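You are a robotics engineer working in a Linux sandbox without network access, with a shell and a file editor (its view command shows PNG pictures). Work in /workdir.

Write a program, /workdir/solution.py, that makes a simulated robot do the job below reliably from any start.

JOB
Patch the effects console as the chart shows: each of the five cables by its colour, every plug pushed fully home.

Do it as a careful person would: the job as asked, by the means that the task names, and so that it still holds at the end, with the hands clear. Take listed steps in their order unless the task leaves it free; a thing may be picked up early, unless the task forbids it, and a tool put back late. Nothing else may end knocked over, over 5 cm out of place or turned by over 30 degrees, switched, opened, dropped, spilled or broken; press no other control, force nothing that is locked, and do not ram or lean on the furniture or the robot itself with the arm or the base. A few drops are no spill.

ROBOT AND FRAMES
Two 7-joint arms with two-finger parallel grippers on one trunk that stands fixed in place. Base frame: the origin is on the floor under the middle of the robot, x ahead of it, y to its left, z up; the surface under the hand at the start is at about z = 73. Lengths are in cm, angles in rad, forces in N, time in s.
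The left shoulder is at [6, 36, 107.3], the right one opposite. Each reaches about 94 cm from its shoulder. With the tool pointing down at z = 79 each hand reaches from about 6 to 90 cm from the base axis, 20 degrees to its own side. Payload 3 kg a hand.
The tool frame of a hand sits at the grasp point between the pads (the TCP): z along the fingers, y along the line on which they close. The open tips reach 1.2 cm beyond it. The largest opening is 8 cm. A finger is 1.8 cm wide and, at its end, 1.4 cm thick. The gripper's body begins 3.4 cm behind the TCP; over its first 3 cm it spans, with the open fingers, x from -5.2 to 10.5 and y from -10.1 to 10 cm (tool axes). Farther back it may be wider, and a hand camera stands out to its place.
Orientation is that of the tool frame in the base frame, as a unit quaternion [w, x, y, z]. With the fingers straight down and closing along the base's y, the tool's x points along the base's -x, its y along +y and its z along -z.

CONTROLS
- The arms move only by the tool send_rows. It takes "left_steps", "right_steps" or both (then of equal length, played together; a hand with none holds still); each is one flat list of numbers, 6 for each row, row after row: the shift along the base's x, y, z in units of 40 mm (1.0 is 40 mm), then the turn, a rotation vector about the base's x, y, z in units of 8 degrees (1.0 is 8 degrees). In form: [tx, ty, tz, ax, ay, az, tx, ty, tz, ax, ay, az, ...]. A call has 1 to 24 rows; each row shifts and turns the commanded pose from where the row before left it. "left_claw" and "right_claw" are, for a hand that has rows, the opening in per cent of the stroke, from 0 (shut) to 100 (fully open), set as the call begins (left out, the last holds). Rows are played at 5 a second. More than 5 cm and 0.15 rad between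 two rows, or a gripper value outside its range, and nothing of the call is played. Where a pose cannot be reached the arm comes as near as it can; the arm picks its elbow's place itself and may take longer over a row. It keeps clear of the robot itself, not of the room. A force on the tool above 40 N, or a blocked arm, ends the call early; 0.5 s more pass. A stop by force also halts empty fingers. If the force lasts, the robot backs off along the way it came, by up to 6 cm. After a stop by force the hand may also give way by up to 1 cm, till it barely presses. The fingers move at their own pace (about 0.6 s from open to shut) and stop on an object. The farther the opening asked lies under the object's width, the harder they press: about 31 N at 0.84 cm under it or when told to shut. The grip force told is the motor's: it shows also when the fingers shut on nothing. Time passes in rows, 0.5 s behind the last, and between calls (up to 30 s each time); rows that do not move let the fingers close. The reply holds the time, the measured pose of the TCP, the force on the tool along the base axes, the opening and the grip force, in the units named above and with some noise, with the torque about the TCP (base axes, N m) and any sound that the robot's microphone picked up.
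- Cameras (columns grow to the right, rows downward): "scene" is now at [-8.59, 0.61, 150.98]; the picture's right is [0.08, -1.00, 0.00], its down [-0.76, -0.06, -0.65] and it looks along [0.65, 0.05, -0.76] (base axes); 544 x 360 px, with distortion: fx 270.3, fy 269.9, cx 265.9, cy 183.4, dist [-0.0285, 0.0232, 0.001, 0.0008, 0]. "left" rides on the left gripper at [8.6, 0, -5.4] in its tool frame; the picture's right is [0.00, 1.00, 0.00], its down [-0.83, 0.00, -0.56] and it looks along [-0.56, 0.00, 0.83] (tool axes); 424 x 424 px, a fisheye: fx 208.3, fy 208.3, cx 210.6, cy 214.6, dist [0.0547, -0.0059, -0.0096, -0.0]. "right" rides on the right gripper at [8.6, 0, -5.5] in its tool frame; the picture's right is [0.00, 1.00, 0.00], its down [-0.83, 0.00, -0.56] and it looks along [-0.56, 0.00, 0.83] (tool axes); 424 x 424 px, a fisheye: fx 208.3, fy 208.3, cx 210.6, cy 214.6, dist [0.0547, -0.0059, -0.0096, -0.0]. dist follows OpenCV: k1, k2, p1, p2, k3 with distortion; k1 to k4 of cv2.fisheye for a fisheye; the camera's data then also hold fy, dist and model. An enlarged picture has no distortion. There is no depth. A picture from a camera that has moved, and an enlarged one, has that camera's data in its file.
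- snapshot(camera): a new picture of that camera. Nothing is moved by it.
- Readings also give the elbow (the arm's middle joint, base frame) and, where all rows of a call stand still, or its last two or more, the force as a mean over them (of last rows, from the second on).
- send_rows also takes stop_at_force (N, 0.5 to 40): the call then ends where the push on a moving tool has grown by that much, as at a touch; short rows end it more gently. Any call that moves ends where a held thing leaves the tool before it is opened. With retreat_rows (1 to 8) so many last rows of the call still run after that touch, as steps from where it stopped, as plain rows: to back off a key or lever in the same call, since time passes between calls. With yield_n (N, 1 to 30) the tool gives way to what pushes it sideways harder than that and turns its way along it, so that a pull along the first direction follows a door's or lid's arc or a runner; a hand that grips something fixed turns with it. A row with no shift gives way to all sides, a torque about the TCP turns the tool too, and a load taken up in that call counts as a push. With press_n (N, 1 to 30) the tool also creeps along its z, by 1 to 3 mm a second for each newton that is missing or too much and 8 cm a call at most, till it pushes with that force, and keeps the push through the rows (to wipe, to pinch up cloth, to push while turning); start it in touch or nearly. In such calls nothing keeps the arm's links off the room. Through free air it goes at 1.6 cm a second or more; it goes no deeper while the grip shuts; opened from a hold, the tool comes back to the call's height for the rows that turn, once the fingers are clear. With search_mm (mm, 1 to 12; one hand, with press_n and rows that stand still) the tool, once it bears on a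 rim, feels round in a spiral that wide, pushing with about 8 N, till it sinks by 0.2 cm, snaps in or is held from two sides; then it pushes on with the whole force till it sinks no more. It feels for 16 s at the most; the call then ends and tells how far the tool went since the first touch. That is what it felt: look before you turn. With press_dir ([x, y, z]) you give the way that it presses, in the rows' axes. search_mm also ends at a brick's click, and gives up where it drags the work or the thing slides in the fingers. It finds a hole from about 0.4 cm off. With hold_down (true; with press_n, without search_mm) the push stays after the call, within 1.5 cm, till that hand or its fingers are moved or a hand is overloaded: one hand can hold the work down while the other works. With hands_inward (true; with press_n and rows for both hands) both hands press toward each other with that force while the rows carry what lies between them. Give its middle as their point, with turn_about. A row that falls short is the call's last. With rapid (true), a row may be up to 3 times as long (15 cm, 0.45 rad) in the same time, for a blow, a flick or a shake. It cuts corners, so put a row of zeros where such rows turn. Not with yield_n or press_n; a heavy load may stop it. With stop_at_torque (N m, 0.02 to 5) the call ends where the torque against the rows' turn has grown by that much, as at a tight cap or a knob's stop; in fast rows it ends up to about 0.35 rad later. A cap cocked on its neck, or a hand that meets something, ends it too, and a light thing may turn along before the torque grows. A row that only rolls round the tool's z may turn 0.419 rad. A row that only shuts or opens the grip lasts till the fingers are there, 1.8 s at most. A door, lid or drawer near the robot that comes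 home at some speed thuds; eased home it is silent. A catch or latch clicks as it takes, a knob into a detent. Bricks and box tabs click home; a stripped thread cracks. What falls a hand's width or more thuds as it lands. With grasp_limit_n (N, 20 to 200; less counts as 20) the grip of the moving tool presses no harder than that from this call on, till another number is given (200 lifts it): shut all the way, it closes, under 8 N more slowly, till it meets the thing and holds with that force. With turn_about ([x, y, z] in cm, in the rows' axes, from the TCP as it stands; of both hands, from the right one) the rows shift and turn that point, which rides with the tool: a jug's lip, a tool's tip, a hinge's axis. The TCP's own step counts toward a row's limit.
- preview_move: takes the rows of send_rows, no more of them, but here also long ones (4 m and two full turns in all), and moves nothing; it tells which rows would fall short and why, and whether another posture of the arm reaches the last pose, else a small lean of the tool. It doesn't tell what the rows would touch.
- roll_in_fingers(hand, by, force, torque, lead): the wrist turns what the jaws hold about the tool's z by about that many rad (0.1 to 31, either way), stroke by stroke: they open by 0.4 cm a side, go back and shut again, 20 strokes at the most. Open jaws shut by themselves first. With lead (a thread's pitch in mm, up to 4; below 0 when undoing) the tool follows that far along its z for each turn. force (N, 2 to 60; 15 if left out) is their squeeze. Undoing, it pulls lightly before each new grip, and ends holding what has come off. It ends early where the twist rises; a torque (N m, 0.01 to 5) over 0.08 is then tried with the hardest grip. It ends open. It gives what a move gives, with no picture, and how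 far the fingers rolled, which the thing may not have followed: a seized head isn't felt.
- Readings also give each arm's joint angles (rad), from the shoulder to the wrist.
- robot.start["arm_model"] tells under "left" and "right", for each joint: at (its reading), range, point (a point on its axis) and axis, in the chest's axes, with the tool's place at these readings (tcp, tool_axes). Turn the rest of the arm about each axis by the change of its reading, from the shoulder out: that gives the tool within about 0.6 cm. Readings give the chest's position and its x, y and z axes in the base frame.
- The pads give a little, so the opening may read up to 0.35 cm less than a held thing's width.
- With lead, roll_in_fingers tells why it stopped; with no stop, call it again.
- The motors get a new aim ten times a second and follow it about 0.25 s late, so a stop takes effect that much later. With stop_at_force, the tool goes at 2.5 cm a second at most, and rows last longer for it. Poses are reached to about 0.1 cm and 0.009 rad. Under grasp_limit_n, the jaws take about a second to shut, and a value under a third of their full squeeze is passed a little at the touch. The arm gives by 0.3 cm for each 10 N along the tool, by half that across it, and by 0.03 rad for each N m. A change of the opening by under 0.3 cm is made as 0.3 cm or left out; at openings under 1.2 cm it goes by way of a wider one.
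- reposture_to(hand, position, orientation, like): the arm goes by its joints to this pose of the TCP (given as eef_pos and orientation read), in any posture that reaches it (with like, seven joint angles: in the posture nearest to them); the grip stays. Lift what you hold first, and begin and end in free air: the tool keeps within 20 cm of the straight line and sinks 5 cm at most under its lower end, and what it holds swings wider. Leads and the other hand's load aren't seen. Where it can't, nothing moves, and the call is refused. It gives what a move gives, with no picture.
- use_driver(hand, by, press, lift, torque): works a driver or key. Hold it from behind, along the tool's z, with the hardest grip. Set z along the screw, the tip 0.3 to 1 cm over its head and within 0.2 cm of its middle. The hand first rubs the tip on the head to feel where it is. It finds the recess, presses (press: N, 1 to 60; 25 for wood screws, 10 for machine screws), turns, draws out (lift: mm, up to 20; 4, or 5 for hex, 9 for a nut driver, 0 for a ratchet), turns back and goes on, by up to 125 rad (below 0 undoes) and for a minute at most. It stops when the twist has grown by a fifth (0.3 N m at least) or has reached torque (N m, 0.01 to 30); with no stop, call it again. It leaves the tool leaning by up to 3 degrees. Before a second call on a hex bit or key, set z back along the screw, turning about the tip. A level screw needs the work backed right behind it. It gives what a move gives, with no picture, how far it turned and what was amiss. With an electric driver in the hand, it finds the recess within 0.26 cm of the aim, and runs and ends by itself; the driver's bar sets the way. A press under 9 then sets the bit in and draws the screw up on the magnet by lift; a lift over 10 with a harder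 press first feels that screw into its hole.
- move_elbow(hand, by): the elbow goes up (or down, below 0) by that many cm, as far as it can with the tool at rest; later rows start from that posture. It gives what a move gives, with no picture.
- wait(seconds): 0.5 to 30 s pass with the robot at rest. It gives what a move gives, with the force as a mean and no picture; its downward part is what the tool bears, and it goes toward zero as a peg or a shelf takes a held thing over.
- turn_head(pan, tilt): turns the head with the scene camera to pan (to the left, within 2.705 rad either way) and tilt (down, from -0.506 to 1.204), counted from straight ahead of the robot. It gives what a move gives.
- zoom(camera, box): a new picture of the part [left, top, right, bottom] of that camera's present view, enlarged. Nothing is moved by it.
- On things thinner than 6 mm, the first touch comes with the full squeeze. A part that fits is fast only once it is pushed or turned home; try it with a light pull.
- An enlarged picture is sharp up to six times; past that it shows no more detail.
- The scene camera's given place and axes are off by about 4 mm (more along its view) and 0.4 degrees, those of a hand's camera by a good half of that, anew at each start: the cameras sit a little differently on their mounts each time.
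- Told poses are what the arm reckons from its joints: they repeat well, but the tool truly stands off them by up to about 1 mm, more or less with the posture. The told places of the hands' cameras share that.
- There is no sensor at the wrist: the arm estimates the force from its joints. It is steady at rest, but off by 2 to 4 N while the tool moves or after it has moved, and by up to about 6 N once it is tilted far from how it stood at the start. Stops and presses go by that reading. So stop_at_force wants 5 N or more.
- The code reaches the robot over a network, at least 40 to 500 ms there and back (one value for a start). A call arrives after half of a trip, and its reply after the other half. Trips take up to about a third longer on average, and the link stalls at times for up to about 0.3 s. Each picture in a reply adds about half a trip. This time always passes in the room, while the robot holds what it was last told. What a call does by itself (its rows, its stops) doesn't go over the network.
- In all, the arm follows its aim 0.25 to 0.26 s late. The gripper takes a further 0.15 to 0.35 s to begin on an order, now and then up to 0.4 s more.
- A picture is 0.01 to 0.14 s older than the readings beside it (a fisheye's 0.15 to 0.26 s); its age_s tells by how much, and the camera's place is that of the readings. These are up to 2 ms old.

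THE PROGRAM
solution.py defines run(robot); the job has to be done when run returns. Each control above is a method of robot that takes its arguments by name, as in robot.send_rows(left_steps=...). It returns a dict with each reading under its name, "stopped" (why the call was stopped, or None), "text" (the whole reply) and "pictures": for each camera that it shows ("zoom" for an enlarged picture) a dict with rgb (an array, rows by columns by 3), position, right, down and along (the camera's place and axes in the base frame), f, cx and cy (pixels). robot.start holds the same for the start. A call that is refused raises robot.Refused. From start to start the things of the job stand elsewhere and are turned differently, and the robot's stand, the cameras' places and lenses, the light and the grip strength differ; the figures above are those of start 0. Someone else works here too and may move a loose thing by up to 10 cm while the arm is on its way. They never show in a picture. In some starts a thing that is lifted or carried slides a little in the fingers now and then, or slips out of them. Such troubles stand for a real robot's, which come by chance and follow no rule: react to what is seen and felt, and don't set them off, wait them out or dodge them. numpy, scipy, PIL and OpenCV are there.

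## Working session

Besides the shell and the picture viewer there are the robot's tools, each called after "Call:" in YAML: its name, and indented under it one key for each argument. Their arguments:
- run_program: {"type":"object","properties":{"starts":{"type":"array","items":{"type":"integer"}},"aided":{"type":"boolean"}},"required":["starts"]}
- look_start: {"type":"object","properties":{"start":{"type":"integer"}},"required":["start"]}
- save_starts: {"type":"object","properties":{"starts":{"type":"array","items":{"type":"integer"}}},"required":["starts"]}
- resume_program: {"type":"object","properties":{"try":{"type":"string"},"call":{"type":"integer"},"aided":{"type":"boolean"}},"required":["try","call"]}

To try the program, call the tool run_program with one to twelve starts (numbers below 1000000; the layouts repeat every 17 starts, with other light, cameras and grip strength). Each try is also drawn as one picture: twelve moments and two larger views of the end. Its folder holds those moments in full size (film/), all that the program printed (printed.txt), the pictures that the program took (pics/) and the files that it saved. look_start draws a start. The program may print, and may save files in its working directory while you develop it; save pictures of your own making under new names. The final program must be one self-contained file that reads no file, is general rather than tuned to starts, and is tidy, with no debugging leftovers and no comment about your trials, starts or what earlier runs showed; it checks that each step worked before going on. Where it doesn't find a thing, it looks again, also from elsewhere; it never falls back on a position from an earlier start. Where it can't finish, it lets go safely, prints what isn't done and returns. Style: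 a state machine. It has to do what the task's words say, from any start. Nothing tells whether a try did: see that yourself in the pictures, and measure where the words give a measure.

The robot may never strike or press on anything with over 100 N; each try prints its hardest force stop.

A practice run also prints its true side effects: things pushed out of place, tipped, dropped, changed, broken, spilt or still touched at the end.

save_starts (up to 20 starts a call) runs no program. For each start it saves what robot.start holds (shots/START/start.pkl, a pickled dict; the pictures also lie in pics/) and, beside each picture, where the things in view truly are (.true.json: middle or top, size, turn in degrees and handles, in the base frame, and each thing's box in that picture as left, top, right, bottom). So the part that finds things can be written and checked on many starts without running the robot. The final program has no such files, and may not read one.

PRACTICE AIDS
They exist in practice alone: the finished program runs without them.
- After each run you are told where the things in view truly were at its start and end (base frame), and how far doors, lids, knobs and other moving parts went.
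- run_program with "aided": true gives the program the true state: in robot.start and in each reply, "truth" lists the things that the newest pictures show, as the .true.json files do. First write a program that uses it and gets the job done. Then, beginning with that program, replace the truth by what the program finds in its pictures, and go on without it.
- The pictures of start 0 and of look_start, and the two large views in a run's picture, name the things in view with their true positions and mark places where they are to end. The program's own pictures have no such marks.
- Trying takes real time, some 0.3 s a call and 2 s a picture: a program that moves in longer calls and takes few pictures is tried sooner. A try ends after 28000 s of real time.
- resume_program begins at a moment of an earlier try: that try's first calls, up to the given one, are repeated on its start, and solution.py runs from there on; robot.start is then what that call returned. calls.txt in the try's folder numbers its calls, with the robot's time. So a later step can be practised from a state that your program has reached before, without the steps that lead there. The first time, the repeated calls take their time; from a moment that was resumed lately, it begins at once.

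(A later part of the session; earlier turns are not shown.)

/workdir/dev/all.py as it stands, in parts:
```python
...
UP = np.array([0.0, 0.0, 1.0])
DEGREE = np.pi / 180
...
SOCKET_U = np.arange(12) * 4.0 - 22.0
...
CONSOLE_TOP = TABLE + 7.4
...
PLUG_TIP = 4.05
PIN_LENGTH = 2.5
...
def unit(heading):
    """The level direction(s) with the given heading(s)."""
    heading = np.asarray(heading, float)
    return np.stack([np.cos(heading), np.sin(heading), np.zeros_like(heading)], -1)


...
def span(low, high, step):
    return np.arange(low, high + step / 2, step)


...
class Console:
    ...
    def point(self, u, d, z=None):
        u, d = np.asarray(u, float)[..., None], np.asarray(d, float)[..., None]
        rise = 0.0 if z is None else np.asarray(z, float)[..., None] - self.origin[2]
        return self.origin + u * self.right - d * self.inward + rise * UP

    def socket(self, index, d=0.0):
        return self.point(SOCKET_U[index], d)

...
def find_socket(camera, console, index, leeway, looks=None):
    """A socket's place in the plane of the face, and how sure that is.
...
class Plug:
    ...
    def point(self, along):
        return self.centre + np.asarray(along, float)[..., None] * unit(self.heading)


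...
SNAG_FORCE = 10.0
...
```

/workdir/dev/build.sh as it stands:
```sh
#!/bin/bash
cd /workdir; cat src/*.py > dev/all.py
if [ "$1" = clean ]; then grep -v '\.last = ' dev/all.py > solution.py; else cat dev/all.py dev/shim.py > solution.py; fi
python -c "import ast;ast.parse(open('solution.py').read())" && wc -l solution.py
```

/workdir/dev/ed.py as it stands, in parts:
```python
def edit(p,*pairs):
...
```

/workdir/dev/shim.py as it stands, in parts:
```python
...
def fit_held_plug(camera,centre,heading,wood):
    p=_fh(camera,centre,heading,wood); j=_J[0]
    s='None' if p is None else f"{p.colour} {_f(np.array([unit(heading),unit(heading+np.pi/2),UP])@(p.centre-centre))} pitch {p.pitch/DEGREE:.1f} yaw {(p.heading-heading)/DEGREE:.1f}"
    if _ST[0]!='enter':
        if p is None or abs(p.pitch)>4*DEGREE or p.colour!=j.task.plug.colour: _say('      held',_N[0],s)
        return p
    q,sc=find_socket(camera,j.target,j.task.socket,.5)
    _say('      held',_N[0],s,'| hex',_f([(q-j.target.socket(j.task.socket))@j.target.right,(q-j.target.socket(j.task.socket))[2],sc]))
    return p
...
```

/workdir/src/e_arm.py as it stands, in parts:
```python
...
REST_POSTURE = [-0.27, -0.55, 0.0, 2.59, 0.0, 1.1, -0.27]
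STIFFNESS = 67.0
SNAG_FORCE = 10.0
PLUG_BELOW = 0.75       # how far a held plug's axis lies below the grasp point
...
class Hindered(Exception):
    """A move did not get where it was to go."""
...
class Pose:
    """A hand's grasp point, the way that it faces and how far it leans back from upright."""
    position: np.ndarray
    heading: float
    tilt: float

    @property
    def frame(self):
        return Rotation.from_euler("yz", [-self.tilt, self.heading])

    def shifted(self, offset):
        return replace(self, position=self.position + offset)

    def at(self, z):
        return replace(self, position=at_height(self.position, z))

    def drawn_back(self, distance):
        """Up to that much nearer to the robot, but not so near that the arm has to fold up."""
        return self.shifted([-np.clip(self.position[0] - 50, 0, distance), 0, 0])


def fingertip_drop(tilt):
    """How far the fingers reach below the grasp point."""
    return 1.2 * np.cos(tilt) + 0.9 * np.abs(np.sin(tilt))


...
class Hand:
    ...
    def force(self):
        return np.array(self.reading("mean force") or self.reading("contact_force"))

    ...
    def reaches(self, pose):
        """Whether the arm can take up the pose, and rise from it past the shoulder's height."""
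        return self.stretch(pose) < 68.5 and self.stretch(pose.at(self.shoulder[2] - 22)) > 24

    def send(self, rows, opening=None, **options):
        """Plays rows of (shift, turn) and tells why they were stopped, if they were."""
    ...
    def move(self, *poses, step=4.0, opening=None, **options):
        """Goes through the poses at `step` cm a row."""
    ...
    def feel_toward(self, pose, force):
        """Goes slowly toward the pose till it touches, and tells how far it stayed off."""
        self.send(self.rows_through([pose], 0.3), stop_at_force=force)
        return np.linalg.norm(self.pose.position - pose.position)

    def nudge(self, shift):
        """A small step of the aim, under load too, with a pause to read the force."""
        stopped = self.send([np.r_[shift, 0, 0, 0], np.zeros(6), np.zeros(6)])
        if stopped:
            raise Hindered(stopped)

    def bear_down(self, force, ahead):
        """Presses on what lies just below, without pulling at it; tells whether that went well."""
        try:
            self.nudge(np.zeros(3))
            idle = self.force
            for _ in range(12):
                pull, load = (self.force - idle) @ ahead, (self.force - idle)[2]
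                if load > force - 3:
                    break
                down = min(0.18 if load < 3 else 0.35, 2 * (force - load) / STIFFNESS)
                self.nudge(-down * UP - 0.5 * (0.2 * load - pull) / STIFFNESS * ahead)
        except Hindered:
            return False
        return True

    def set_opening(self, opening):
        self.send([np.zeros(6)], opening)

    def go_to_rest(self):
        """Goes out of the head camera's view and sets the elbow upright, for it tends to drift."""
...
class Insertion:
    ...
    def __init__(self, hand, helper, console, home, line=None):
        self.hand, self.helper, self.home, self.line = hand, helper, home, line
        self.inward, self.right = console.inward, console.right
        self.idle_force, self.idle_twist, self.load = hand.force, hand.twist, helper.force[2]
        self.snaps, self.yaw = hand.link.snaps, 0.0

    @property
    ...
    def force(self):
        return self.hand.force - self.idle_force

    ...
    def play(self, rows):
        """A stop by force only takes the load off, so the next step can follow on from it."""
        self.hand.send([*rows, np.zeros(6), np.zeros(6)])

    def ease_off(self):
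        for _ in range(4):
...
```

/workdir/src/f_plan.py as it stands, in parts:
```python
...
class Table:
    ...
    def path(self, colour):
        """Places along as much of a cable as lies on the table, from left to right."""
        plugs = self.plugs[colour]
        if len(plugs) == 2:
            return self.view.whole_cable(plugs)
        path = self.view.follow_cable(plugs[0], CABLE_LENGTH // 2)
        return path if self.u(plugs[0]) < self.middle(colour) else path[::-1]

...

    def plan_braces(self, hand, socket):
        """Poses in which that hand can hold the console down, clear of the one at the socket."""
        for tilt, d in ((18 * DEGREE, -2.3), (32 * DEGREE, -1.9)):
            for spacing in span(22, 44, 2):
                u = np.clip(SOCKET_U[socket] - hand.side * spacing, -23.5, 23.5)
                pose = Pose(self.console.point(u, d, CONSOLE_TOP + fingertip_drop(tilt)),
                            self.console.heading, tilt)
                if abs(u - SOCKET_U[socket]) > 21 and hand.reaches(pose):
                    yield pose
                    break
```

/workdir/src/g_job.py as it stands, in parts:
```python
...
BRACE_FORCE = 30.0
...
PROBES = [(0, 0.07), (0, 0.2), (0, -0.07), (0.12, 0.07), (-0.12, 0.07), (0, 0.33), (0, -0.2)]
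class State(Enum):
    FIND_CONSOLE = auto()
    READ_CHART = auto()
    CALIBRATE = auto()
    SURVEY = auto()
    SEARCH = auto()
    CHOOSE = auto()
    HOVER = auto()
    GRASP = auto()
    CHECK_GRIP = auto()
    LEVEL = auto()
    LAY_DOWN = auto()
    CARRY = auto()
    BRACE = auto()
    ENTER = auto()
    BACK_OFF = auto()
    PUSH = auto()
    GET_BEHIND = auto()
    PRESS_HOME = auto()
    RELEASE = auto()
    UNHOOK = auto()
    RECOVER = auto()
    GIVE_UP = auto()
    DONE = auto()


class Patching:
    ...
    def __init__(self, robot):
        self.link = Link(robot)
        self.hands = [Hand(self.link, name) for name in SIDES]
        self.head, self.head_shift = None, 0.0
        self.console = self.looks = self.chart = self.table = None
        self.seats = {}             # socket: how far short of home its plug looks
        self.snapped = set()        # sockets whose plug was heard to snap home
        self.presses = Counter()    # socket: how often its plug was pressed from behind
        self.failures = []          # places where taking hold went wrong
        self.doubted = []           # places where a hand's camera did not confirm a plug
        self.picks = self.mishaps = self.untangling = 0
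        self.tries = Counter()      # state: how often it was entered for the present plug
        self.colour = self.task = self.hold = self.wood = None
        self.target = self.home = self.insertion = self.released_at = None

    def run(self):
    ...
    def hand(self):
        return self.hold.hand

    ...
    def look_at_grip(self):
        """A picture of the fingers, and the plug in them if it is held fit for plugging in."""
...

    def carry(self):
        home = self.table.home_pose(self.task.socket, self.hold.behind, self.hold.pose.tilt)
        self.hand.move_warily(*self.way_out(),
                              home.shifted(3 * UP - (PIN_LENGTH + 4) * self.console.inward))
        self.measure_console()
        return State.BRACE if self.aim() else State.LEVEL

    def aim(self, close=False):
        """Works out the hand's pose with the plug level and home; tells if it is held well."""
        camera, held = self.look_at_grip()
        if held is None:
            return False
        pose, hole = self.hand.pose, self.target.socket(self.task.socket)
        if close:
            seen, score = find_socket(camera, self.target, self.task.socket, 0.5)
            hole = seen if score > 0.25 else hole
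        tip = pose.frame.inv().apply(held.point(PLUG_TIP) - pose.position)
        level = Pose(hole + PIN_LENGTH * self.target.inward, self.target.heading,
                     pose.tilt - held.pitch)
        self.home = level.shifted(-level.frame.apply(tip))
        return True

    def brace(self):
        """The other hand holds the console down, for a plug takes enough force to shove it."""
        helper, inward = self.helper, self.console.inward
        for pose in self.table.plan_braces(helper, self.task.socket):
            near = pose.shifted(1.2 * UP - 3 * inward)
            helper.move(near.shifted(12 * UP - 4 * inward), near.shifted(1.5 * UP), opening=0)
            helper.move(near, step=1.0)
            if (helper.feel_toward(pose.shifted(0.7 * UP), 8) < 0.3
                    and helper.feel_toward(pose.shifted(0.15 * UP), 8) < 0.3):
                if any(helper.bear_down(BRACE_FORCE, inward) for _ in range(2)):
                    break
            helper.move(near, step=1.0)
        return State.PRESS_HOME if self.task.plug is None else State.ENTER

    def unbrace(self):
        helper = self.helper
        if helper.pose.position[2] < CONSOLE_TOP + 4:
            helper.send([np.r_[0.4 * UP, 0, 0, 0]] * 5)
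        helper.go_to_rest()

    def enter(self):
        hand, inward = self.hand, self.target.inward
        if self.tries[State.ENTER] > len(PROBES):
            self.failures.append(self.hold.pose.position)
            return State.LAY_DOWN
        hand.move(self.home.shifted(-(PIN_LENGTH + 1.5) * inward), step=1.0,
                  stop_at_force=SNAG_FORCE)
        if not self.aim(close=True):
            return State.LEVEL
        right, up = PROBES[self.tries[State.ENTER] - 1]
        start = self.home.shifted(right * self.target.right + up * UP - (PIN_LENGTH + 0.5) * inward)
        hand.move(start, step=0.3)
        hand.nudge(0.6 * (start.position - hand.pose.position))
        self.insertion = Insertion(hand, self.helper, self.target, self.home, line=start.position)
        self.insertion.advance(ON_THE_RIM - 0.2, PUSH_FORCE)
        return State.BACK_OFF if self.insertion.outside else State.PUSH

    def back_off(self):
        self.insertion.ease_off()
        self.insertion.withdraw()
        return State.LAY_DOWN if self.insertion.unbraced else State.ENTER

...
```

Call:
run_program:
  starts: [5,107,13,115,22,30,39,47,56,64]
  aided: true

```text
start 5: the program crashed; ended at 86 s after 35 calls; force stops 2, the hardest at 64 N; side effects: none; picture: runs/044_start5/film.png
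truly, at the start (base frame, cm): red patch cable middle [56.2, 21.1, 73.3]; red patch plug middle [68.9, 20.1, 73.7], turned -108.0 degrees; red patch plug middle [67.1, 14.4, 73.7], turned -108.0 degrees; white patch cable middle [67.9, 38.5, 73.3]; white patch plug middle [80.6, 39.3, 73.7], turned -100.0 degrees; white patch plug middle [79.5, 33.4, 73.7], turned -100.0 degrees; green patch cable middle [55.8, -12.6, 73.3]; green patch plug middle [66.7, -6.0, 73.7], turned -73.0 degrees; green patch plug middle [68.5, -11.8, 73.7], turned -73.0 degrees; purple patch cable middle [54.7, 5.5, 73.3]; purple patch plug middle [67.0, 8.9, 73.7], turned -88.0 degrees; purple patch plug middle [67.1, 2.9, 73.7], turned -88.0 degrees; orange patch cable middle [63.3, -25.8, 73.3]; orange patch plug middle [76.0, -24.6, 73.7], turned -99.0 degrees; orange patch plug middle [75.1, -30.6, 73.7], turned -99.0 degrees; effects console middle [80.8, 4.1, 76.7], turned -92.0 degrees
truly, at the end (base frame, cm): red patch cable middle [56.2, 21.1, 73.3]; red patch plug middle [68.9, 20.1, 73.7], turned -108.0 degrees; red patch plug middle [67.1, 14.4, 73.7], turned -108.0 degrees; white patch cable middle [67.9, 38.5, 73.3]; white patch plug middle [80.6, 39.3, 73.7], turned -100.0 degrees; white patch plug middle [79.5, 33.4, 73.7], turned -100.0 degrees; green patch cable middle [55.8, -12.6, 73.3]; green patch plug middle [66.7, -6.0, 73.7], turned -73.0 degrees; green patch plug middle [68.5, -11.8, 73.7], turned -73.0 degrees; purple patch cable middle [54.7, 5.5, 73.3]; purple patch plug middle [67.0, 8.9, 73.7], turned -88.0 degrees; purple patch plug middle [67.1, 2.9, 73.7], turned -88.0 degrees; orange patch cable middle [63.3, -25.8, 73.3]; orange patch plug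 middle [76.0, -24.6, 73.7], turned -99.0 degrees; orange patch plug middle [75.1, -30.6, 73.7], turned -99.0 degrees; effects console middle [85.1, 4.3, 76.7], turned -82.0 degrees
Traceback (most recent call last):
  File "solution.py", line 1821, in run
    hand.move(hand.pose.shifted(2*UP)); hand.go_to_rest(); job.console=None; job.look_at_console(); new=job.console; first=True
    ~~~~~~~~~^^^^^^^^^^^^^^^^^^^^^^^^^
  File "solution.py", line 858, in move
    stopped = self.send(self.rows_through(poses, step), opening, **options)
  File "solution.py", line 835, in send
    stopped = self.link.call("send_rows", **options)["stopped"]
              ~~~~~~~~~~~~~~^^^^^^^^^^^^^^^^^^^^^^^^
  File "solution.py", line 758, in call
    reply = getattr(self.robot, control)(**arguments)
Refused: row 1 steps farther than a row can; nothing moved

start 107: the program ran to its end; ended at 169 s after 65 calls; force stops 4, the hardest at 69 N; side effects: none; picture: runs/044_start107/film.png
truly, at the start (base frame, cm): red patch cable middle [56.2, 21.1, 73.3]; red patch plug middle [68.9, 20.1, 73.7], turned -108.0 degrees; red patch plug middle [67.1, 14.4, 73.7], turned -108.0 degrees; white patch cable middle [67.9, 38.5, 73.3]; white patch plug middle [80.6, 39.3, 73.7], turned -100.0 degrees; white patch plug middle [79.5, 33.4, 73.7], turned -100.0 degrees; green patch cable middle [55.8, -12.6, 73.3]; green patch plug middle [66.7, -6.0, 73.7], turned -73.0 degrees; green patch plug middle [68.5, -11.8, 73.7], turned -73.0 degrees; purple patch cable middle [54.7, 5.5, 73.3]; purple patch plug middle [67.0, 8.9, 73.7], turned -88.0 degrees; purple patch plug middle [67.1, 2.9, 73.7], turned -88.0 degrees; orange patch cable middle [63.3, -25.8, 73.3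]; orange patch plug middle [76.0, -24.6, 73.7], turned -99.0 degrees; orange patch plug middle [75.1, -30.6, 73.7], turned -99.0 degrees; effects console middle [80.8, 4.1, 76.7], turned -92.0 degrees
truly, at the end (base frame, cm): red patch cable middle [56.2, 21.1, 73.3]; red patch plug middle [68.9, 20.1, 73.7], turned -108.0 degrees; red patch plug middle [67.1, 14.4, 73.7], turned -108.0 degrees; white patch cable middle [67.9, 38.5, 73.3]; white patch plug middle [80.6, 39.3, 73.7], turned -100.0 degrees; white patch plug middle [79.5, 33.4, 73.7], turned -100.0 degrees; green patch cable middle [55.8, -12.6, 73.3]; green patch plug middle [66.7, -6.0, 73.7], turned -73.0 degrees; green patch plug middle [68.5, -11.8, 73.7], turned -73.0 degrees; purple patch cable middle [54.7, 5.5, 73.3]; purple patch plug middle [67.0, 8.9, 73.7], turned -88.0 degrees; purple patch plug middle [67.1, 2.9, 73.7], turned -88.0 degrees; orange patch cable middle [63.3, -25.8, 73.3]; orange patch plug middle [76.0, -24.6, 73.7], turned -99.0 degrees; orange patch plug middle [75.1, -30.6, 73.7], turned -99.0 degrees
KICK base 20 6 [('stopped in row 14 (right hand): the force on the tool passed its limit at 69 N (', array([ 2.6, -0.2, -1.8]))] [ 3.3 -1.  -0. ] 9.2
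{'base': 3, 'baseload': 10, 'roll': 2, 'rollstop': 2, 'mid': 2, 'midstop': 1, 'midload': 9}

start 13: the program ran to its end; ended at 90 s after 38 calls; force stops 2, the hardest at 63 N; side effects: none; picture: runs/044_start13/film.png
truly, at the start (base frame, cm): red patch cable middle [50.3, 20.8, 73.6]; red patch plug middle [63.1, 18.9, 73.7], turned -113.0 degrees; red patch plug middle [60.5, 13.4, 73.7], turned -110.0 degrees; white patch cable middle [51.4, 25.4, 73.3]; white patch plug middle [62.5, 31.6, 73.7], turned -75.0 degrees; white patch plug middle [64.1, 25.8, 73.7], turned -75.0 degrees; green patch cable middle [50.4, -15.2, 73.3]; green patch plug middle [60.1, -7.1, 73.7], turned -65.0 degrees; green patch plug middle [62.9, -12.4, 73.7], turned -64.0 degrees; purple patch cable middle [51.2, -3.3, 73.3]; purple patch plug middle [59.4, 6.4, 73.7], turned -54.0 degrees; purple patch plug middle [63.0, 1.6, 73.7], turned -54.0 degrees; orange patch cable middle [51.8, -18.2, 73.7]; orange patch plug middle [65.4, -19.1, 73.7], turned -104.0 degrees; orange patch plug middle [61.7, -24.8, 73.7], turned -105.0 degrees; effects console middle [76.8, 3.9, 76.7], turned -92.0 degrees
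truly, at the end (base frame, cm): red patch cable middle [50.3, 20.8, 73.6]; red patch plug middle [63.1, 18.9, 73.7], turned -113.0 degrees; red patch plug middle [60.5, 13.4, 73.7], turned -110.0 degrees; white patch cable middle [51.4, 25.4, 73.3]; white patch plug middle [62.5, 31.6, 73.7], turned -75.0 degrees; white patch plug middle [64.1, 25.8, 73.7], turned -75.0 degrees; green patch cable middle [50.4, -15.2, 73.3]; green patch plug middle [60.1, -7.1, 73.7], turned -65.0 degrees; green patch plug middle [62.9, -12.4, 73.7], turned -64.0 degrees; purple patch cable middle [51.2, -3.3, 73.3]; purple patch plug middle [59.4, 6.4, 73.7], turned -54.0 degrees; purple patch plug middle [63.0, 1.6, 73.7], turned -54.0 degrees; orange patch cable middle [51.8, -18.2, 73.7]; orange patch plug middle [65.4, -19.1, 73.7], turned -104.0 degrees; orange patch plug middle [61.7, -24.8, 73.7], turned -105.0 degrees
KICK base 20 2 [('stopped in row 2 (right hand): the force on the tool passed its limit at 63 N (t', array([-1.1, -2.8,  0.3]))] [ 3.4 -0.3  0. ] 8.0
{'roll': 1, 'rollstop': 1, 'mid': 1, 'midload': 13, 'base': 1}

start 115: the program ran to its end; ended at 267 s after 85 calls; force stops 2, the hardest at 64 N; side effects: none; picture: runs/044_start115/film.png
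truly, at the start (base frame, cm): red patch cable middle [50.3, 20.8, 73.6]; red patch plug middle [63.1, 18.9, 73.7], turned -113.0 degrees; red patch plug middle [60.5, 13.4, 73.7], turned -110.0 degrees; white patch cable middle [51.4, 25.4, 73.3]; white patch plug middle [62.5, 31.6, 73.7], turned -75.0 degrees; white patch plug middle [64.1, 25.8, 73.7], turned -75.0 degrees; green patch cable middle [50.4, -15.2, 73.3]; green patch plug middle [60.1, -7.1, 73.7], turned -65.0 degrees; green patch plug middle [62.9, -12.4, 73.7], turned -64.0 degrees; purple patch cable middle [51.2, -3.3, 73.3]; purple patch plug middle [59.4, 6.4, 73.7], turned -54.0 degrees; purple patch plug middle [63.0, 1.6, 73.7], turned -54.0 degrees; orange patch cable middle [51.8, -18.2, 73.7]; orange patch plug middle [65.4, -19.1, 73.7], turned -104.0 degrees; orange patch plug middle [61.7, -24.8, 73.7], turned -105.0 degrees; effects console middle [76.8, 3.9, 76.7], turned -92.0 degrees
truly, at the end (base frame, cm): red patch cable middle [50.3, 20.8, 73.6]; red patch plug middle [63.1, 18.9, 73.7], turned -113.0 degrees; red patch plug middle [60.5, 13.4, 73.7], turned -110.0 degrees; white patch cable middle [51.4, 25.4, 73.3]; white patch plug middle [62.5, 31.6, 73.7], turned -75.0 degrees; white patch plug middle [64.1, 25.8, 73.7], turned -75.0 degrees; green patch cable middle [50.4, -15.2, 73.3]; green patch plug middle [60.1, -7.1, 73.7], turned -65.0 degrees; green patch plug middle [62.9, -12.4, 73.7], turned -64.0 degrees; purple patch cable middle [51.2, -3.3, 73.3]; purple patch plug middle [59.4, 6.4, 73.7], turned -54.0 degrees; purple patch plug middle [63.0, 1.6, 73.7], turned -54.0 degrees; orange patch cable middle [51.8, -18.2, 73.7]; orange patch plug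 middle [65.4, -19.1, 73.7], turned -104.0 degrees; orange patch plug middle [61.7, -24.8, 73.7], turned -105.0 degrees
KICK base 20 8 [('stopped in row 3 (right hand): the force on the tool passed its limit at 64 N (t', array([-0.4, -1.3,  0.4]))] [ 3.6  0.1 -0. ] 5.2
{'roll': 3, 'rollstop': 1, 'mid': 3, 'midload': 11, 'base': 3, 'baseload': 11, 'rollload': 13}

start 22: the program ran to its end; ended at 1052 s after 318 calls; force stops 2, the hardest at 40 N; side effects: none; picture: runs/044_start22/film.png
truly, at the start (base frame, cm): red patch cable middle [56.2, 21.1, 73.3]; red patch plug middle [68.9, 20.1, 73.7], turned -108.0 degrees; red patch plug middle [67.1, 14.4, 73.7], turned -108.0 degrees; white patch cable middle [67.9, 38.5, 73.3]; white patch plug middle [80.6, 39.3, 73.7], turned -100.0 degrees; white patch plug middle [79.5, 33.4, 73.7], turned -100.0 degrees; green patch cable middle [55.8, -12.6, 73.3]; green patch plug middle [66.7, -6.0, 73.7], turned -73.0 degrees; green patch plug middle [68.5, -11.8, 73.7], turned -73.0 degrees; purple patch cable middle [54.7, 5.5, 73.3]; purple patch plug middle [67.0, 8.9, 73.7], turned -88.0 degrees; purple patch plug middle [67.1, 2.9, 73.7], turned -88.0 degrees; orange patch cable middle [63.3, -25.8, 73.3]; orange patch plug middle [76.0, -24.6, 73.7], turned -99.0 degrees; orange patch plug middle [75.1, -30.6, 73.7], turned -99.0 degrees
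truly, at the end (base frame, cm): red patch cable middle [56.2, 21.1, 73.3]; red patch plug middle [68.9, 20.1, 73.7], turned -108.0 degrees; red patch plug middle [67.1, 14.4, 73.7], turned -108.0 degrees; white patch cable middle [67.9, 38.5, 73.3]; white patch plug middle [80.6, 39.3, 73.7], turned -100.0 degrees; white patch plug middle [79.5, 33.4, 73.7], turned -100.0 degrees; green patch cable middle [55.8, -12.6, 73.3]; green patch plug middle [66.7, -6.0, 73.7], turned -73.0 degrees; green patch plug middle [68.5, -11.8, 73.7], turned -73.0 degrees; purple patch cable middle [54.7, 5.5, 73.3]; purple patch plug middle [67.0, 8.9, 73.7], turned -88.0 degrees; purple patch plug middle [67.1, 2.9, 73.7], turned -88.0 degrees; orange patch cable middle [63.3, -25.8, 73.3]; orange patch plug middle [76.0, -24.6, 73.7], turned -99.0 degrees; orange patch plug middle [75.1, -30.6, 73.7], turned -99.0 degrees; effects console middle [80.9, 4.1, 76.7], turned -92.0 degrees
{'roll': 13, 'rollload': 10, 'mid': 13, 'midload': 10, 'base': 13, 'baseload': 10, 'rollstop': 2}

start 30: the program ran to its end; ended at 870 s after 242 calls; force stops 3, the hardest at 63 N; side effects: none; picture: runs/044_start30/film.png
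truly, at the start (base frame, cm): red patch cable middle [50.3, 20.8, 73.6]; red patch plug middle [63.1, 18.9, 73.7], turned -113.0 degrees; red patch plug middle [60.5, 13.3, 73.7], turned -110.0 degrees; white patch cable middle [51.4, 25.4, 73.3]; white patch plug middle [62.5, 31.6, 73.7], turned -75.0 degrees; white patch plug middle [64.1, 25.8, 73.7], turned -75.0 degrees; green patch cable middle [50.4, -15.2, 73.3]; green patch plug middle [60.1, -7.2, 73.7], turned -65.0 degrees; green patch plug middle [62.9, -12.4, 73.7], turned -64.0 degrees; purple patch cable middle [51.2, -3.3, 73.3]; purple patch plug middle [59.4, 6.4, 73.7], turned -54.0 degrees; purple patch plug middle [63.0, 1.5, 73.7], turned -54.0 degrees; orange patch cable middle [51.8, -18.2, 73.7]; orange patch plug middle [65.4, -19.1, 73.7], turned -104.0 degrees; orange patch plug middle [61.7, -24.8, 73.7], turned -105.0 degrees; effects console middle [76.8, 3.8, 76.7], turned -93.0 degrees
truly, at the end (base frame, cm): red patch cable middle [50.3, 20.8, 73.6]; red patch plug middle [63.1, 18.9, 73.7], turned -113.0 degrees; red patch plug middle [60.5, 13.3, 73.7], turned -110.0 degrees; white patch cable middle [51.4, 25.4, 73.3]; white patch plug middle [62.5, 31.6, 73.7], turned -75.0 degrees; white patch plug middle [64.1, 25.8, 73.7], turned -75.0 degrees; green patch cable middle [50.4, -15.2, 73.3]; green patch plug middle [60.1, -7.2, 73.7], turned -65.0 degrees; green patch plug middle [62.9, -12.4, 73.7], turned -64.0 degrees; purple patch cable middle [51.2, -3.3, 73.3]; purple patch plug middle [59.4, 6.4, 73.7], turned -54.0 degrees; purple patch plug middle [63.0, 1.5, 73.7], turned -54.0 degrees; orange patch cable middle [51.8, -18.2, 73.7]; orange patch plug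 middle [65.4, -19.1, 73.7], turned -104.0 degrees; orange patch plug middle [61.7, -24.8, 73.7], turned -105.0 degrees
KICK base 20 28 [('stopped in row 3 (right hand): the force on the tool passed its limit at 63 N (t', array([ 1.8, -0.1, -0.1]))] [ 3.2 -0.6  0. ] 8.4
{'mid': 10, 'midload': 12, 'base': 10, 'baseload': 13, 'roll': 9, 'rollload': 13, 'rollstop': 2}

start 39: the program ran to its end; ended at 56 s after 25 calls; force stops 1, the hardest at 66 N; side effects: none; picture: runs/044_start39/film.png
truly, at the start (base frame, cm): red patch cable middle [56.2, 21.1, 73.3]; red patch plug middle [68.9, 20.1, 73.7], turned -108.0 degrees; red patch plug middle [67.1, 14.4, 73.7], turned -108.0 degrees; white patch cable middle [67.9, 38.5, 73.3]; white patch plug middle [80.6, 39.3, 73.7], turned -100.0 degrees; white patch plug middle [79.6, 33.4, 73.7], turned -100.0 degrees; green patch cable middle [55.8, -12.6, 73.3]; green patch plug middle [66.7, -6.1, 73.7], turned -73.0 degrees; green patch plug middle [68.5, -11.8, 73.7], turned -73.0 degrees; purple patch cable middle [54.7, 5.5, 73.3]; purple patch plug middle [67.0, 8.9, 73.7], turned -88.0 degrees; purple patch plug middle [67.1, 2.9, 73.7], turned -88.0 degrees; orange patch cable middle [63.3, -25.8, 73.3]; orange patch plug middle [76.0, -24.7, 73.7], turned -99.0 degrees; orange patch plug middle [75.1, -30.6, 73.7], turned -99.0 degrees
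truly, at the end (base frame, cm): red patch cable middle [56.2, 21.1, 73.3]; red patch plug middle [68.9, 20.1, 73.7], turned -108.0 degrees; red patch plug middle [67.1, 14.4, 73.7], turned -108.0 degrees; white patch cable middle [67.9, 38.5, 73.3]; white patch plug middle [80.6, 39.3, 73.7], turned -100.0 degrees; white patch plug middle [79.6, 33.4, 73.7], turned -100.0 degrees; green patch cable middle [55.8, -12.6, 73.3]; green patch plug middle [66.7, -6.1, 73.7], turned -73.0 degrees; green patch plug middle [68.5, -11.8, 73.7], turned -73.0 degrees; purple patch cable middle [54.7, 5.5, 73.3]; purple patch plug middle [67.0, 8.9, 73.7], turned -88.0 degrees; purple patch plug middle [67.1, 2.9, 73.7], turned -88.0 degrees; orange patch cable middle [63.3, -25.8, 73.3]; orange patch plug middle [76.0, -24.7, 73.7], turned -99.0 degrees; orange patch plug middle [75.1, -30.6, 73.7], turned -99.0 degrees
KICK base 20 0 [('stopped in row 4 (right hand): the force on the tool passed its limit at 66 N (t', array([ 1.4, -1.2,  1. ]))] [ 3.7 -1.   0. ] 9.2
{'base': 1}

start 47: the program ran to its end; ended at 1170 s after 322 calls; force stops 1, the hardest at 40 N; side effects: none; picture: runs/044_start47/film.png
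truly, at the start (base frame, cm): red patch cable middle [50.3, 20.8, 73.6]; red patch plug middle [63.1, 18.9, 73.7], turned -113.0 degrees; red patch plug middle [60.5, 13.4, 73.7], turned -110.0 degrees; white patch cable middle [51.4, 25.4, 73.3]; white patch plug middle [62.5, 31.6, 73.7], turned -75.0 degrees; white patch plug middle [64.1, 25.8, 73.7], turned -75.0 degrees; green patch cable middle [50.4, -15.2, 73.3]; green patch plug middle [60.1, -7.1, 73.7], turned -65.0 degrees; green patch plug middle [62.9, -12.4, 73.7], turned -64.0 degrees; purple patch cable middle [51.2, -3.3, 73.3]; purple patch plug middle [59.4, 6.4, 73.7], turned -54.0 degrees; purple patch plug middle [63.0, 1.6, 73.7], turned -54.0 degrees; orange patch cable middle [51.8, -18.2, 73.7]; orange patch plug middle [65.4, -19.1, 73.7], turned -104.0 degrees; orange patch plug middle [61.7, -24.8, 73.7], turned -105.0 degrees
truly, at the end (base frame, cm): red patch cable middle [50.3, 20.8, 73.6]; red patch plug middle [63.1, 18.9, 73.7], turned -113.0 degrees; red patch plug middle [60.5, 13.4, 73.7], turned -110.0 degrees; white patch cable middle [51.4, 25.4, 73.3]; white patch plug middle [62.5, 31.6, 73.7], turned -75.0 degrees; white patch plug middle [64.1, 25.8, 73.7], turned -75.0 degrees; green patch cable middle [50.4, -15.2, 73.3]; green patch plug middle [60.1, -7.1, 73.7], turned -65.0 degrees; green patch plug middle [62.9, -12.4, 73.7], turned -64.0 degrees; purple patch cable middle [51.2, -3.3, 73.3]; purple patch plug middle [59.4, 6.4, 73.7], turned -54.0 degrees; purple patch plug middle [63.0, 1.6, 73.7], turned -54.0 degrees; orange patch cable middle [51.8, -18.2, 73.7]; orange patch plug middle [65.4, -19.1, 73.7], turned -104.0 degrees; orange patch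 plug middle [61.7, -24.8, 73.7], turned -105.0 degrees; effects console middle [76.8, 3.9, 76.7], turned -92.0 degrees
{'base': 13, 'baseload': 13, 'roll': 13, 'rollload': 16, 'mid': 13, 'midload': 15, 'midstop': 1}

start 56: the program ran to its end; ended at 1155 s after 320 calls; force stops 3, the hardest at 61 N; side effects: none; picture: runs/044_start56/film.png
truly, at the start (base frame, cm): red patch cable middle [56.2, 21.1, 73.3]; red patch plug middle [68.9, 20.1, 73.7], turned -108.0 degrees; red patch plug middle [67.1, 14.4, 73.7], turned -108.0 degrees; white patch cable middle [67.9, 38.5, 73.3]; white patch plug middle [80.6, 39.3, 73.7], turned -100.0 degrees; white patch plug middle [79.5, 33.4, 73.7], turned -100.0 degrees; green patch cable middle [55.8, -12.6, 73.3]; green patch plug middle [66.7, -6.0, 73.7], turned -73.0 degrees; green patch plug middle [68.5, -11.8, 73.7], turned -73.0 degrees; purple patch cable middle [54.7, 5.5, 73.3]; purple patch plug middle [67.0, 8.9, 73.7], turned -88.0 degrees; purple patch plug middle [67.1, 2.9, 73.7], turned -88.0 degrees; orange patch cable middle [63.3, -25.8, 73.3]; orange patch plug middle [76.0, -24.6, 73.7], turned -99.0 degrees; orange patch plug middle [75.1, -30.6, 73.7], turned -99.0 degrees; effects console middle [80.8, 4.1, 76.7], turned -92.0 degrees
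truly, at the end (base frame, cm): red patch cable middle [56.2, 21.1, 73.3]; red patch plug middle [68.9, 20.1, 73.7], turned -108.0 degrees; red patch plug middle [67.1, 14.4, 73.7], turned -108.0 degrees; white patch cable middle [67.9, 38.5, 73.3]; white patch plug middle [80.6, 39.3, 73.7], turned -100.0 degrees; white patch plug middle [79.5, 33.4, 73.7], turned -100.0 degrees; green patch cable middle [55.8, -12.6, 73.3]; green patch plug middle [66.7, -6.0, 73.7], turned -73.0 degrees; green patch plug middle [68.5, -11.8, 73.7], turned -73.0 degrees; purple patch cable middle [54.7, 5.5, 73.3]; purple patch plug middle [67.0, 8.9, 73.7], turned -88.0 degrees; purple patch plug middle [67.1, 2.9, 73.7], turned -88.0 degrees; orange patch cable middle [63.3, -25.8, 73.3]; orange patch plug middle [76.0, -24.6, 73.7], turned -99.0 degrees; orange patch plug middle [75.1, -30.6, 73.7], turned -99.0 degrees; effects console middle [84.2, 3.9, 76.7], turned -83.0 degrees
{'base': 13, 'baseload': 0, 'roll': 13, 'rollload': 0, 'mid': 13, 'midload': 6, 'midstop': 2}

start 64: the program ran to its end; ended at 732 s after 228 calls; force stops 3, the hardest at 58 N; side effects: none; picture: runs/044_start64/film.png
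truly, at the start (base frame, cm): red patch cable middle [50.3, 20.8, 73.6]; red patch plug middle [63.1, 18.9, 73.7], turned -113.0 degrees; red patch plug middle [60.5, 13.4, 73.7], turned -110.0 degrees; white patch cable middle [51.4, 25.4, 73.3]; white patch plug middle [62.5, 31.6, 73.7], turned -75.0 degrees; white patch plug middle [64.1, 25.8, 73.7], turned -75.0 degrees; green patch cable middle [50.4, -15.2, 73.3]; green patch plug middle [60.1, -7.1, 73.7], turned -65.0 degrees; green patch plug middle [62.9, -12.4, 73.7], turned -64.0 degrees; purple patch cable middle [51.2, -3.3, 73.3]; purple patch plug middle [59.4, 6.4, 73.7], turned -54.0 degrees; purple patch plug middle [63.0, 1.6, 73.7], turned -54.0 degrees; orange patch cable middle [51.8, -18.3, 73.7]; orange patch plug middle [65.6, -18.9, 73.7], turned -104.0 degrees; orange patch plug middle [61.7, -24.8, 73.7], turned -104.0 degrees; effects console middle [76.8, 3.9, 76.7], turned -92.0 degrees
truly, at the end (base frame, cm): red patch cable middle [50.3, 20.8, 73.6]; red patch plug middle [63.1, 18.9, 73.7], turned -113.0 degrees; red patch plug middle [60.5, 13.4, 73.7], turned -110.0 degrees; white patch cable middle [51.4, 25.4, 73.3]; white patch plug middle [62.5, 31.6, 73.7], turned -75.0 degrees; white patch plug middle [64.1, 25.8, 73.7], turned -75.0 degrees; green patch cable middle [50.4, -15.2, 73.3]; green patch plug middle [60.1, -7.1, 73.7], turned -65.0 degrees; green patch plug middle [62.9, -12.4, 73.7], turned -64.0 degrees; purple patch cable middle [51.2, -3.3, 73.3]; purple patch plug middle [59.4, 6.4, 73.7], turned -54.0 degrees; purple patch plug middle [63.0, 1.6, 73.7], turned -54.0 degrees; orange patch cable middle [51.8, -18.3, 73.7]; orange patch plug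 middle [65.6, -18.9, 73.7], turned -104.0 degrees; orange patch plug middle [61.7, -24.8, 73.7], turned -104.0 degrees
KICK base 20 26 [('stopped in row 2 (right hand): the force on the tool passed its limit at 58 N (t', array([ 1.8, -0.8, -4.2]))] [ 3.5 -0.1  0. ] 5.3
{'roll': 9, 'rollload': 10, 'mid': 9, 'midload': 8, 'base': 9, 'baseload': 10, 'rollstop': 1, 'basestop': 1}
```

```bash
cd /workdir; cat runs/03[569]_*/notes.txt | grep -o "hex \[.*\]" | python -c "
import sys,numpy as np
a=np.array([eval(l[4:]) for l in sys.stdin]); print(len(a),np.percentile(a[:,2],[0,1,2,3,5,10,25,50]).round(2)); print(a[a[:,2]<0.35])"
grep -h "hex \[.*, 0\.[012][0-9]*\]" runs/03[569]_*/notes.txt | cut -c1-120; cat runs/03[569]_*/notes.txt | grep -o "target \[[^]]*\]" | python -c "
import sys,numpy as np
a=np.array([eval(l[7:]) for l in sys.stdin]); print(len(a)); print(np.percentile(a,[0,1,10,50,90,99,100],axis=0).round(2))"
```

```text
263 [0.05 0.17 0.23 0.24 0.27 0.31 0.39 0.45]
[[ 0.01  0.09  0.32]
 [-0.04  0.07  0.3 ]
 [ 0.    0.12  0.32]
 [ 0.07  0.11  0.28]
 [-0.03  0.1   0.28]
 [ 0.03  0.02  0.24]
 [-0.1   0.07  0.24]
 [-0.15  0.16  0.31]
 [-0.16  0.12  0.25]
 [-0.04  0.07  0.27]
 [-0.09  0.1   0.32]
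 [-0.1   0.15  0.26]
 [-0.07  0.    0.3 ]
 [ 0.07  0.04  0.31]
 [-0.1   0.07  0.27]
 [-0.09  0.14  0.22]
 [-0.16  0.07  0.29]
 [-0.09  0.12  0.28]
 [-0.09  0.1   0.27]
 [-0.03  0.11  0.24]
 [-0.1  -0.49  0.1 ]
 [-0.07  0.09  0.3 ]
 [-0.03  0.11  0.34]
 [ 0.04  0.16  0.27]
 [-0.07  0.14  0.23]
 [ 0.03  0.03  0.34]
 [ 0.07 -0.47  0.07]
 [-0.07  0.13  0.28]
 [-0.03  0.14  0.25]
 [-0.04  0.08  0.33]
 [-0.48 -0.15  0.05]
 [-0.22  0.46  0.25]
 [-0.04  0.06  0.23]]
      held 608 white [-0.17, 0.01, -0.1] pitch 0.4 yaw 0.0 | hex [0.07, 0.11, 0.28]
      held 575 white [-0.38, -0.01, 0.1] pitch 0.4 yaw 0.0 | hex [-0.03, 0.1, 0.28]
      held 563 white [-0.39, -0.1, 0.1] pitch 0.4 yaw 0.0 | hex [0.03, 0.02, 0.24]
      held 539 white [-0.48, -0.17, 0.35] pitch 0.4 yaw 0.0 | hex [-0.1, 0.07, 0.24]
      held 654 white [-0.4, -0.06, 0.37] pitch 1.1 yaw 0.0 | hex [-0.16, 0.12, 0.25]
      held 470 white [-0.37, -0.31, 0.03] pitch -0.4 yaw 0.0 | hex [-0.04, 0.07, 0.27]
      held 1074 white [-0.37, 0.01, 0.22] pitch 0.4 yaw 0.0 | hex [-0.1, 0.15, 0.26]
      held 732 white [-0.41, -0.16, 0.07] pitch 0.4 yaw 0.0 | hex [-0.1, 0.07, 0.27]
      held 763 white [-0.56, -0.19, 0.46] pitch 0.4 yaw 0.0 | hex [-0.09, 0.14, 0.22]
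      held 655 white [-0.62, -0.1, 0.44] pitch 0.0 yaw 0.0 | hex [-0.16, 0.07, 0.29]
      held 608 white [-0.4, 0.04, -0.2] pitch 0.0 yaw 0.5 | hex [-0.09, 0.12, 0.28]
      held 663 orange [-0.33, 0.29, -0.12] pitch 2.0 yaw 0.5 | hex [-0.09, 0.1, 0.27]
      held 473 white [-0.38, -0.02, 0.14] pitch 0.4 yaw 0.0 | hex [-0.03, 0.11, 0.24]
      held 305 green [0.11, -0.01, -0.06] pitch 3.0 yaw 0.0 | hex [-0.1, -0.49, 0.1]
      held 539 white [-0.53, 0.11, 0.14] pitch 0.0 yaw 0.0 | hex [0.04, 0.16, 0.27]
      held 539 white [-0.6, -0.21, 0.44] pitch 0.4 yaw 0.0 | hex [-0.07, 0.14, 0.23]
      held 326 red [-0.34, -0.09, 0.42] pitch 0.4 yaw 0.0 | hex [0.07, -0.47, 0.07]
      held 638 white [-0.55, -0.1, 0.45] pitch 0.4 yaw 0.0 | hex [-0.07, 0.13, 0.28]
      held 505 white [-0.26, 0.16, 0.14] pitch 0.0 yaw 0.0 | hex [-0.03, 0.14, 0.25]
      held 271 red [-0.41, -0.06, 0.28] pitch 0.0 yaw 0.0 | hex [-0.48, -0.15, 0.05]
      held 425 green [-0.3, -0.05, 0.48] pitch 5.0 yaw 0.5 | hex [-0.22, 0.46, 0.25]
      held 759 white [-0.51, -0.04, 0.28] pitch 0.0 yaw 0.0 | hex [-0.04, 0.06, 0.23]
270
[[-0.37 -0.38 -0.65 -1.12]
 [-0.32 -0.26 -0.63 -1.03]
 [-0.17 -0.19 -0.49 -0.25]
 [-0.01 -0.02 -0.1   0.  ]
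 [ 0.16  0.16  0.27  0.38]
 [ 0.3   0.29  0.4   0.58]
 [ 0.34  0.34  0.45  0.96]]
```

```bash
cd /workdir; mkdir -p dev/old/v5; cp src/*.py dev/old/v5/; cat dev/ed.py; python - <<'E'
import sys; sys.path.insert(0,'dev')
from ed import edit
edit('src/e_arm.py',
("STIFFNESS = 67.0\n",""),
(("    def nudge(self, shift):","    def set_opening"),
'''    def nudge(self, shift):
        """A small step of the aim, under load too, with a pause to read the force."""
        count = int(np.linalg.norm(shift) / 0.4) + 1
        stopped = self.send([np.r_[shift / count, 0, 0, 0]] * count + [np.zeros(6)] * 2)
        if stopped:
            raise Hindered(stopped)

    def bear_down(self, pose, force):
        """Presses on a top that lies at the pose, without pulling at it; tells if that worked."""
        if any(self.feel_toward(pose.shifted(above * UP), 8) > 0.3 for above in (0.7, 0.15)):
            return False
        ahead = unit(pose.heading)
        with contextlib.suppress(Hindered):
            self.nudge(np.zeros(3))
            idle = self.force
            for _ in range(12):
                pull, load = (self.force - idle) @ ahead, (self.force - idle)[2]
                if load > force - 3 or self.pose.position[2] < pose.position[2] - 0.7:
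                    return load > force - 3
                down = 0.18 if load < 4 else 0.048 * (force - load)
                self.nudge(-down * UP - 0.0075 * (0.2 * load - pull) * ahead)
        return False

'''),
('''    @property
    def disturbed(self):
        """Whether the console has got away from the helping hand, or the plug from its line."""
        offset = self.hand.pose.position - self.home.position
        return self.unbraced or np.hypot(offset @ self.right, offset[2]) > 0.55
''','''    @property
    def disturbed(self):
        """Whether the console has got away, or the plug has left its line or meets nothing."""
        offset = self.hand.pose.position - self.home.position
        return (self.unbraced or np.hypot(offset @ self.right, offset[2]) > 0.55
                or (self.line is not None and self.short < 0.3 and self.hardest < 5))
'''),
("        self.snaps, self.yaw = hand.link.snaps, 0.0\n","        self.snaps, self.yaw, self.hardest = hand.link.snaps, 0.0, 0.0\n"),
("        self.hand.send([*rows, np.zeros(6), np.zeros(6)])\n","        self.hand.send([*rows, np.zeros(6), np.zeros(6)])\n        self.hardest = max(self.hardest, self.push)\n"),
)
s=open('src/f_plan.py').read(); a=s.index("    def plan_braces")
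s=s[:a].rstrip()+'''


def plan_braces(console, hand, socket):
    """Poses in which that hand can hold the console down, clear of the one at the socket."""
    for tilt, d in ((18 * DEGREE, -2.3), (32 * DEGREE, -1.9)):
        for spacing in span(22, 44, 2):
            u = np.clip(SOCKET_U[socket] - hand.side * spacing, -23.5, 23.5)
            pose = Pose(console.point(u, d, CONSOLE_TOP + fingertip_drop(tilt)),
                        console.heading, tilt)
            if abs(u - SOCKET_U[socket]) > 21 and hand.reaches(pose):
                yield pose
                break


'''
open('src/f_plan.py','w').write(s)
edit('src/g_job.py',
('''    def carry(self):
        home =''','''    def carry(self):
        self.unbrace()
        home ='''),
(("    def aim(self, close=False):","    def unbrace(self):"),
'''    def aim(self, close=False):
        """Works out the hand's pose with the plug level and home; tells if it is held well."""
        camera, held = self.look_at_grip()
        if held is None:
            return False
        pose, hole = self.hand.pose, self.target.socket(self.task.socket)
        if close:
            seen, self.socket_score = find_socket(camera, self.target, self.task.socket, 0.5)
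            hole = seen if self.socket_score > 0.25 else hole
        tip = pose.frame.inv().apply(held.point(PLUG_TIP) - pose.position)
        level = Pose(hole + PIN_LENGTH * self.target.inward, self.target.heading,
                     pose.tilt - held.pitch)
        self.home = level.shifted(-level.frame.apply(tip))
        return True

    def brace(self):
        """The other hand holds the console down, for a plug takes enough force to shove it."""
        helper, inward = self.helper, self.target.inward
        following = State.PRESS_HOME if self.task.plug is None else State.ENTER
        for pose in plan_braces(self.target, helper, self.task.socket):
            near = pose.shifted(1.2 * UP - 3 * inward)
            helper.move(near.shifted(12 * UP - 4 * inward), near.shifted(1.5 * UP), opening=0)
            helper.move(near, step=1.0)
            for _ in range(2):
                if helper.bear_down(pose, BRACE_FORCE):
                    return following
                helper.let_up()
                helper.move(near, step=1.0)
        return following

'''),
('''        helper = self.helper
        if helper.pose.position[2] < CONSOLE_TOP + 4:
            helper.send([np.r_[0.4 * UP, 0, 0, 0]] * 5)
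        helper.go_to_rest()
''','''        if self.helper.pose.position[2] < CONSOLE_TOP + 4:
            self.helper.let_up()
        self.helper.go_to_rest()
'''),
('''            return State.LEVEL
        right, up = PROBES''','''            return State.LEVEL
        if self.socket_score < 0.15 and self.tries[State.CARRY] < 2:
            self.tries[State.ENTER] -= 1
            return State.CARRY
        right, up = PROBES'''),
("        self.target = self.home = self.insertion = self.released_at = None\n","        self.target = self.socket_score = self.home = self.insertion = self.released_at = None\n"),
("        return State.LAY_DOWN if self.insertion.unbraced else State.ENTER","        return State.LAY_DOWN if self.insertion.unbraced else State.ENTER"),
)
edit('src/e_arm.py',("    def set_opening(self, opening):",'''    def let_up(self):
        self.send([np.r_[0.4 * UP, 0, 0, 0]] * 5)

    def set_opening(self, opening):'''))
E
bash dev/build.sh; grep -n "def brace" -A18 src/g_job.py | head -5; awk 'length>100' src/*.py
```

```text
def edit(p,*pairs):
    s=open(p).read()
    for a,b in pairs:
        if isinstance(a,tuple):
            i=s.index(a[0]); j=s.index(a[1],i); s=s[:i]+b+s[j:]
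        else:
            assert s.count(a)==1,(p,a,s.count(a)); s=s.replace(a,b)
    open(p,'w').write(s)
1877 solution.py
355:    def brace(self):
356-        """The other hand holds the console down, for a plug takes enough force to shove it."""
357-        helper, inward = self.helper, self.target.inward
358-        following = State.PRESS_HOME if self.task.plug is None else State.ENTER
359-        for pose in plan_braces(self.target, helper, self.task.socket):
```

```bash
cd /workdir; python - <<'E'
import sys; sys.path.insert(0,'dev')
from ed import edit
edit('src/g_job.py',
("    ENTER = auto()\n","    LINE_UP = auto()\n    ENTER = auto()\n"),
("if self.task.plug is None else State.ENTER","if self.task.plug is None else State.LINE_UP"),
(("    def enter(self):","        right, up = PROBES"),'''    def line_up(self):
        """Holds the plug just before its socket and aims once more, with both in one picture."""
        if self.tries[State.ENTER] >= len(PROBES):
            self.failures.append(self.hold.pose.position)
            return State.LAY_DOWN
        self.hand.move(self.home.shifted(-(PIN_LENGTH + 1.5) * self.target.inward), step=1.0,
                       stop_at_force=SNAG_FORCE)
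        if not self.aim(close=True):
            return State.LEVEL
        if self.socket_score < 0.15 and self.tries[State.CARRY] < 2:
            return State.CARRY
        return State.ENTER

    def enter(self):
        hand, inward = self.hand, self.target.inward
'''),
("if self.insertion.unbraced else State.ENTER","if self.insertion.unbraced else State.LINE_UP"),
)
edit('dev/shim.py',("_ST[0]!='enter'","_ST[0]!='line_up'"))
E
bash dev/build.sh; grep -l "'enter'\|ENTER" dev/*.sh dev/*.py
```

```text
1881 solution.py
dev/brief.sh
dev/all.py
dev/sol_009.py
dev/var1.py
```

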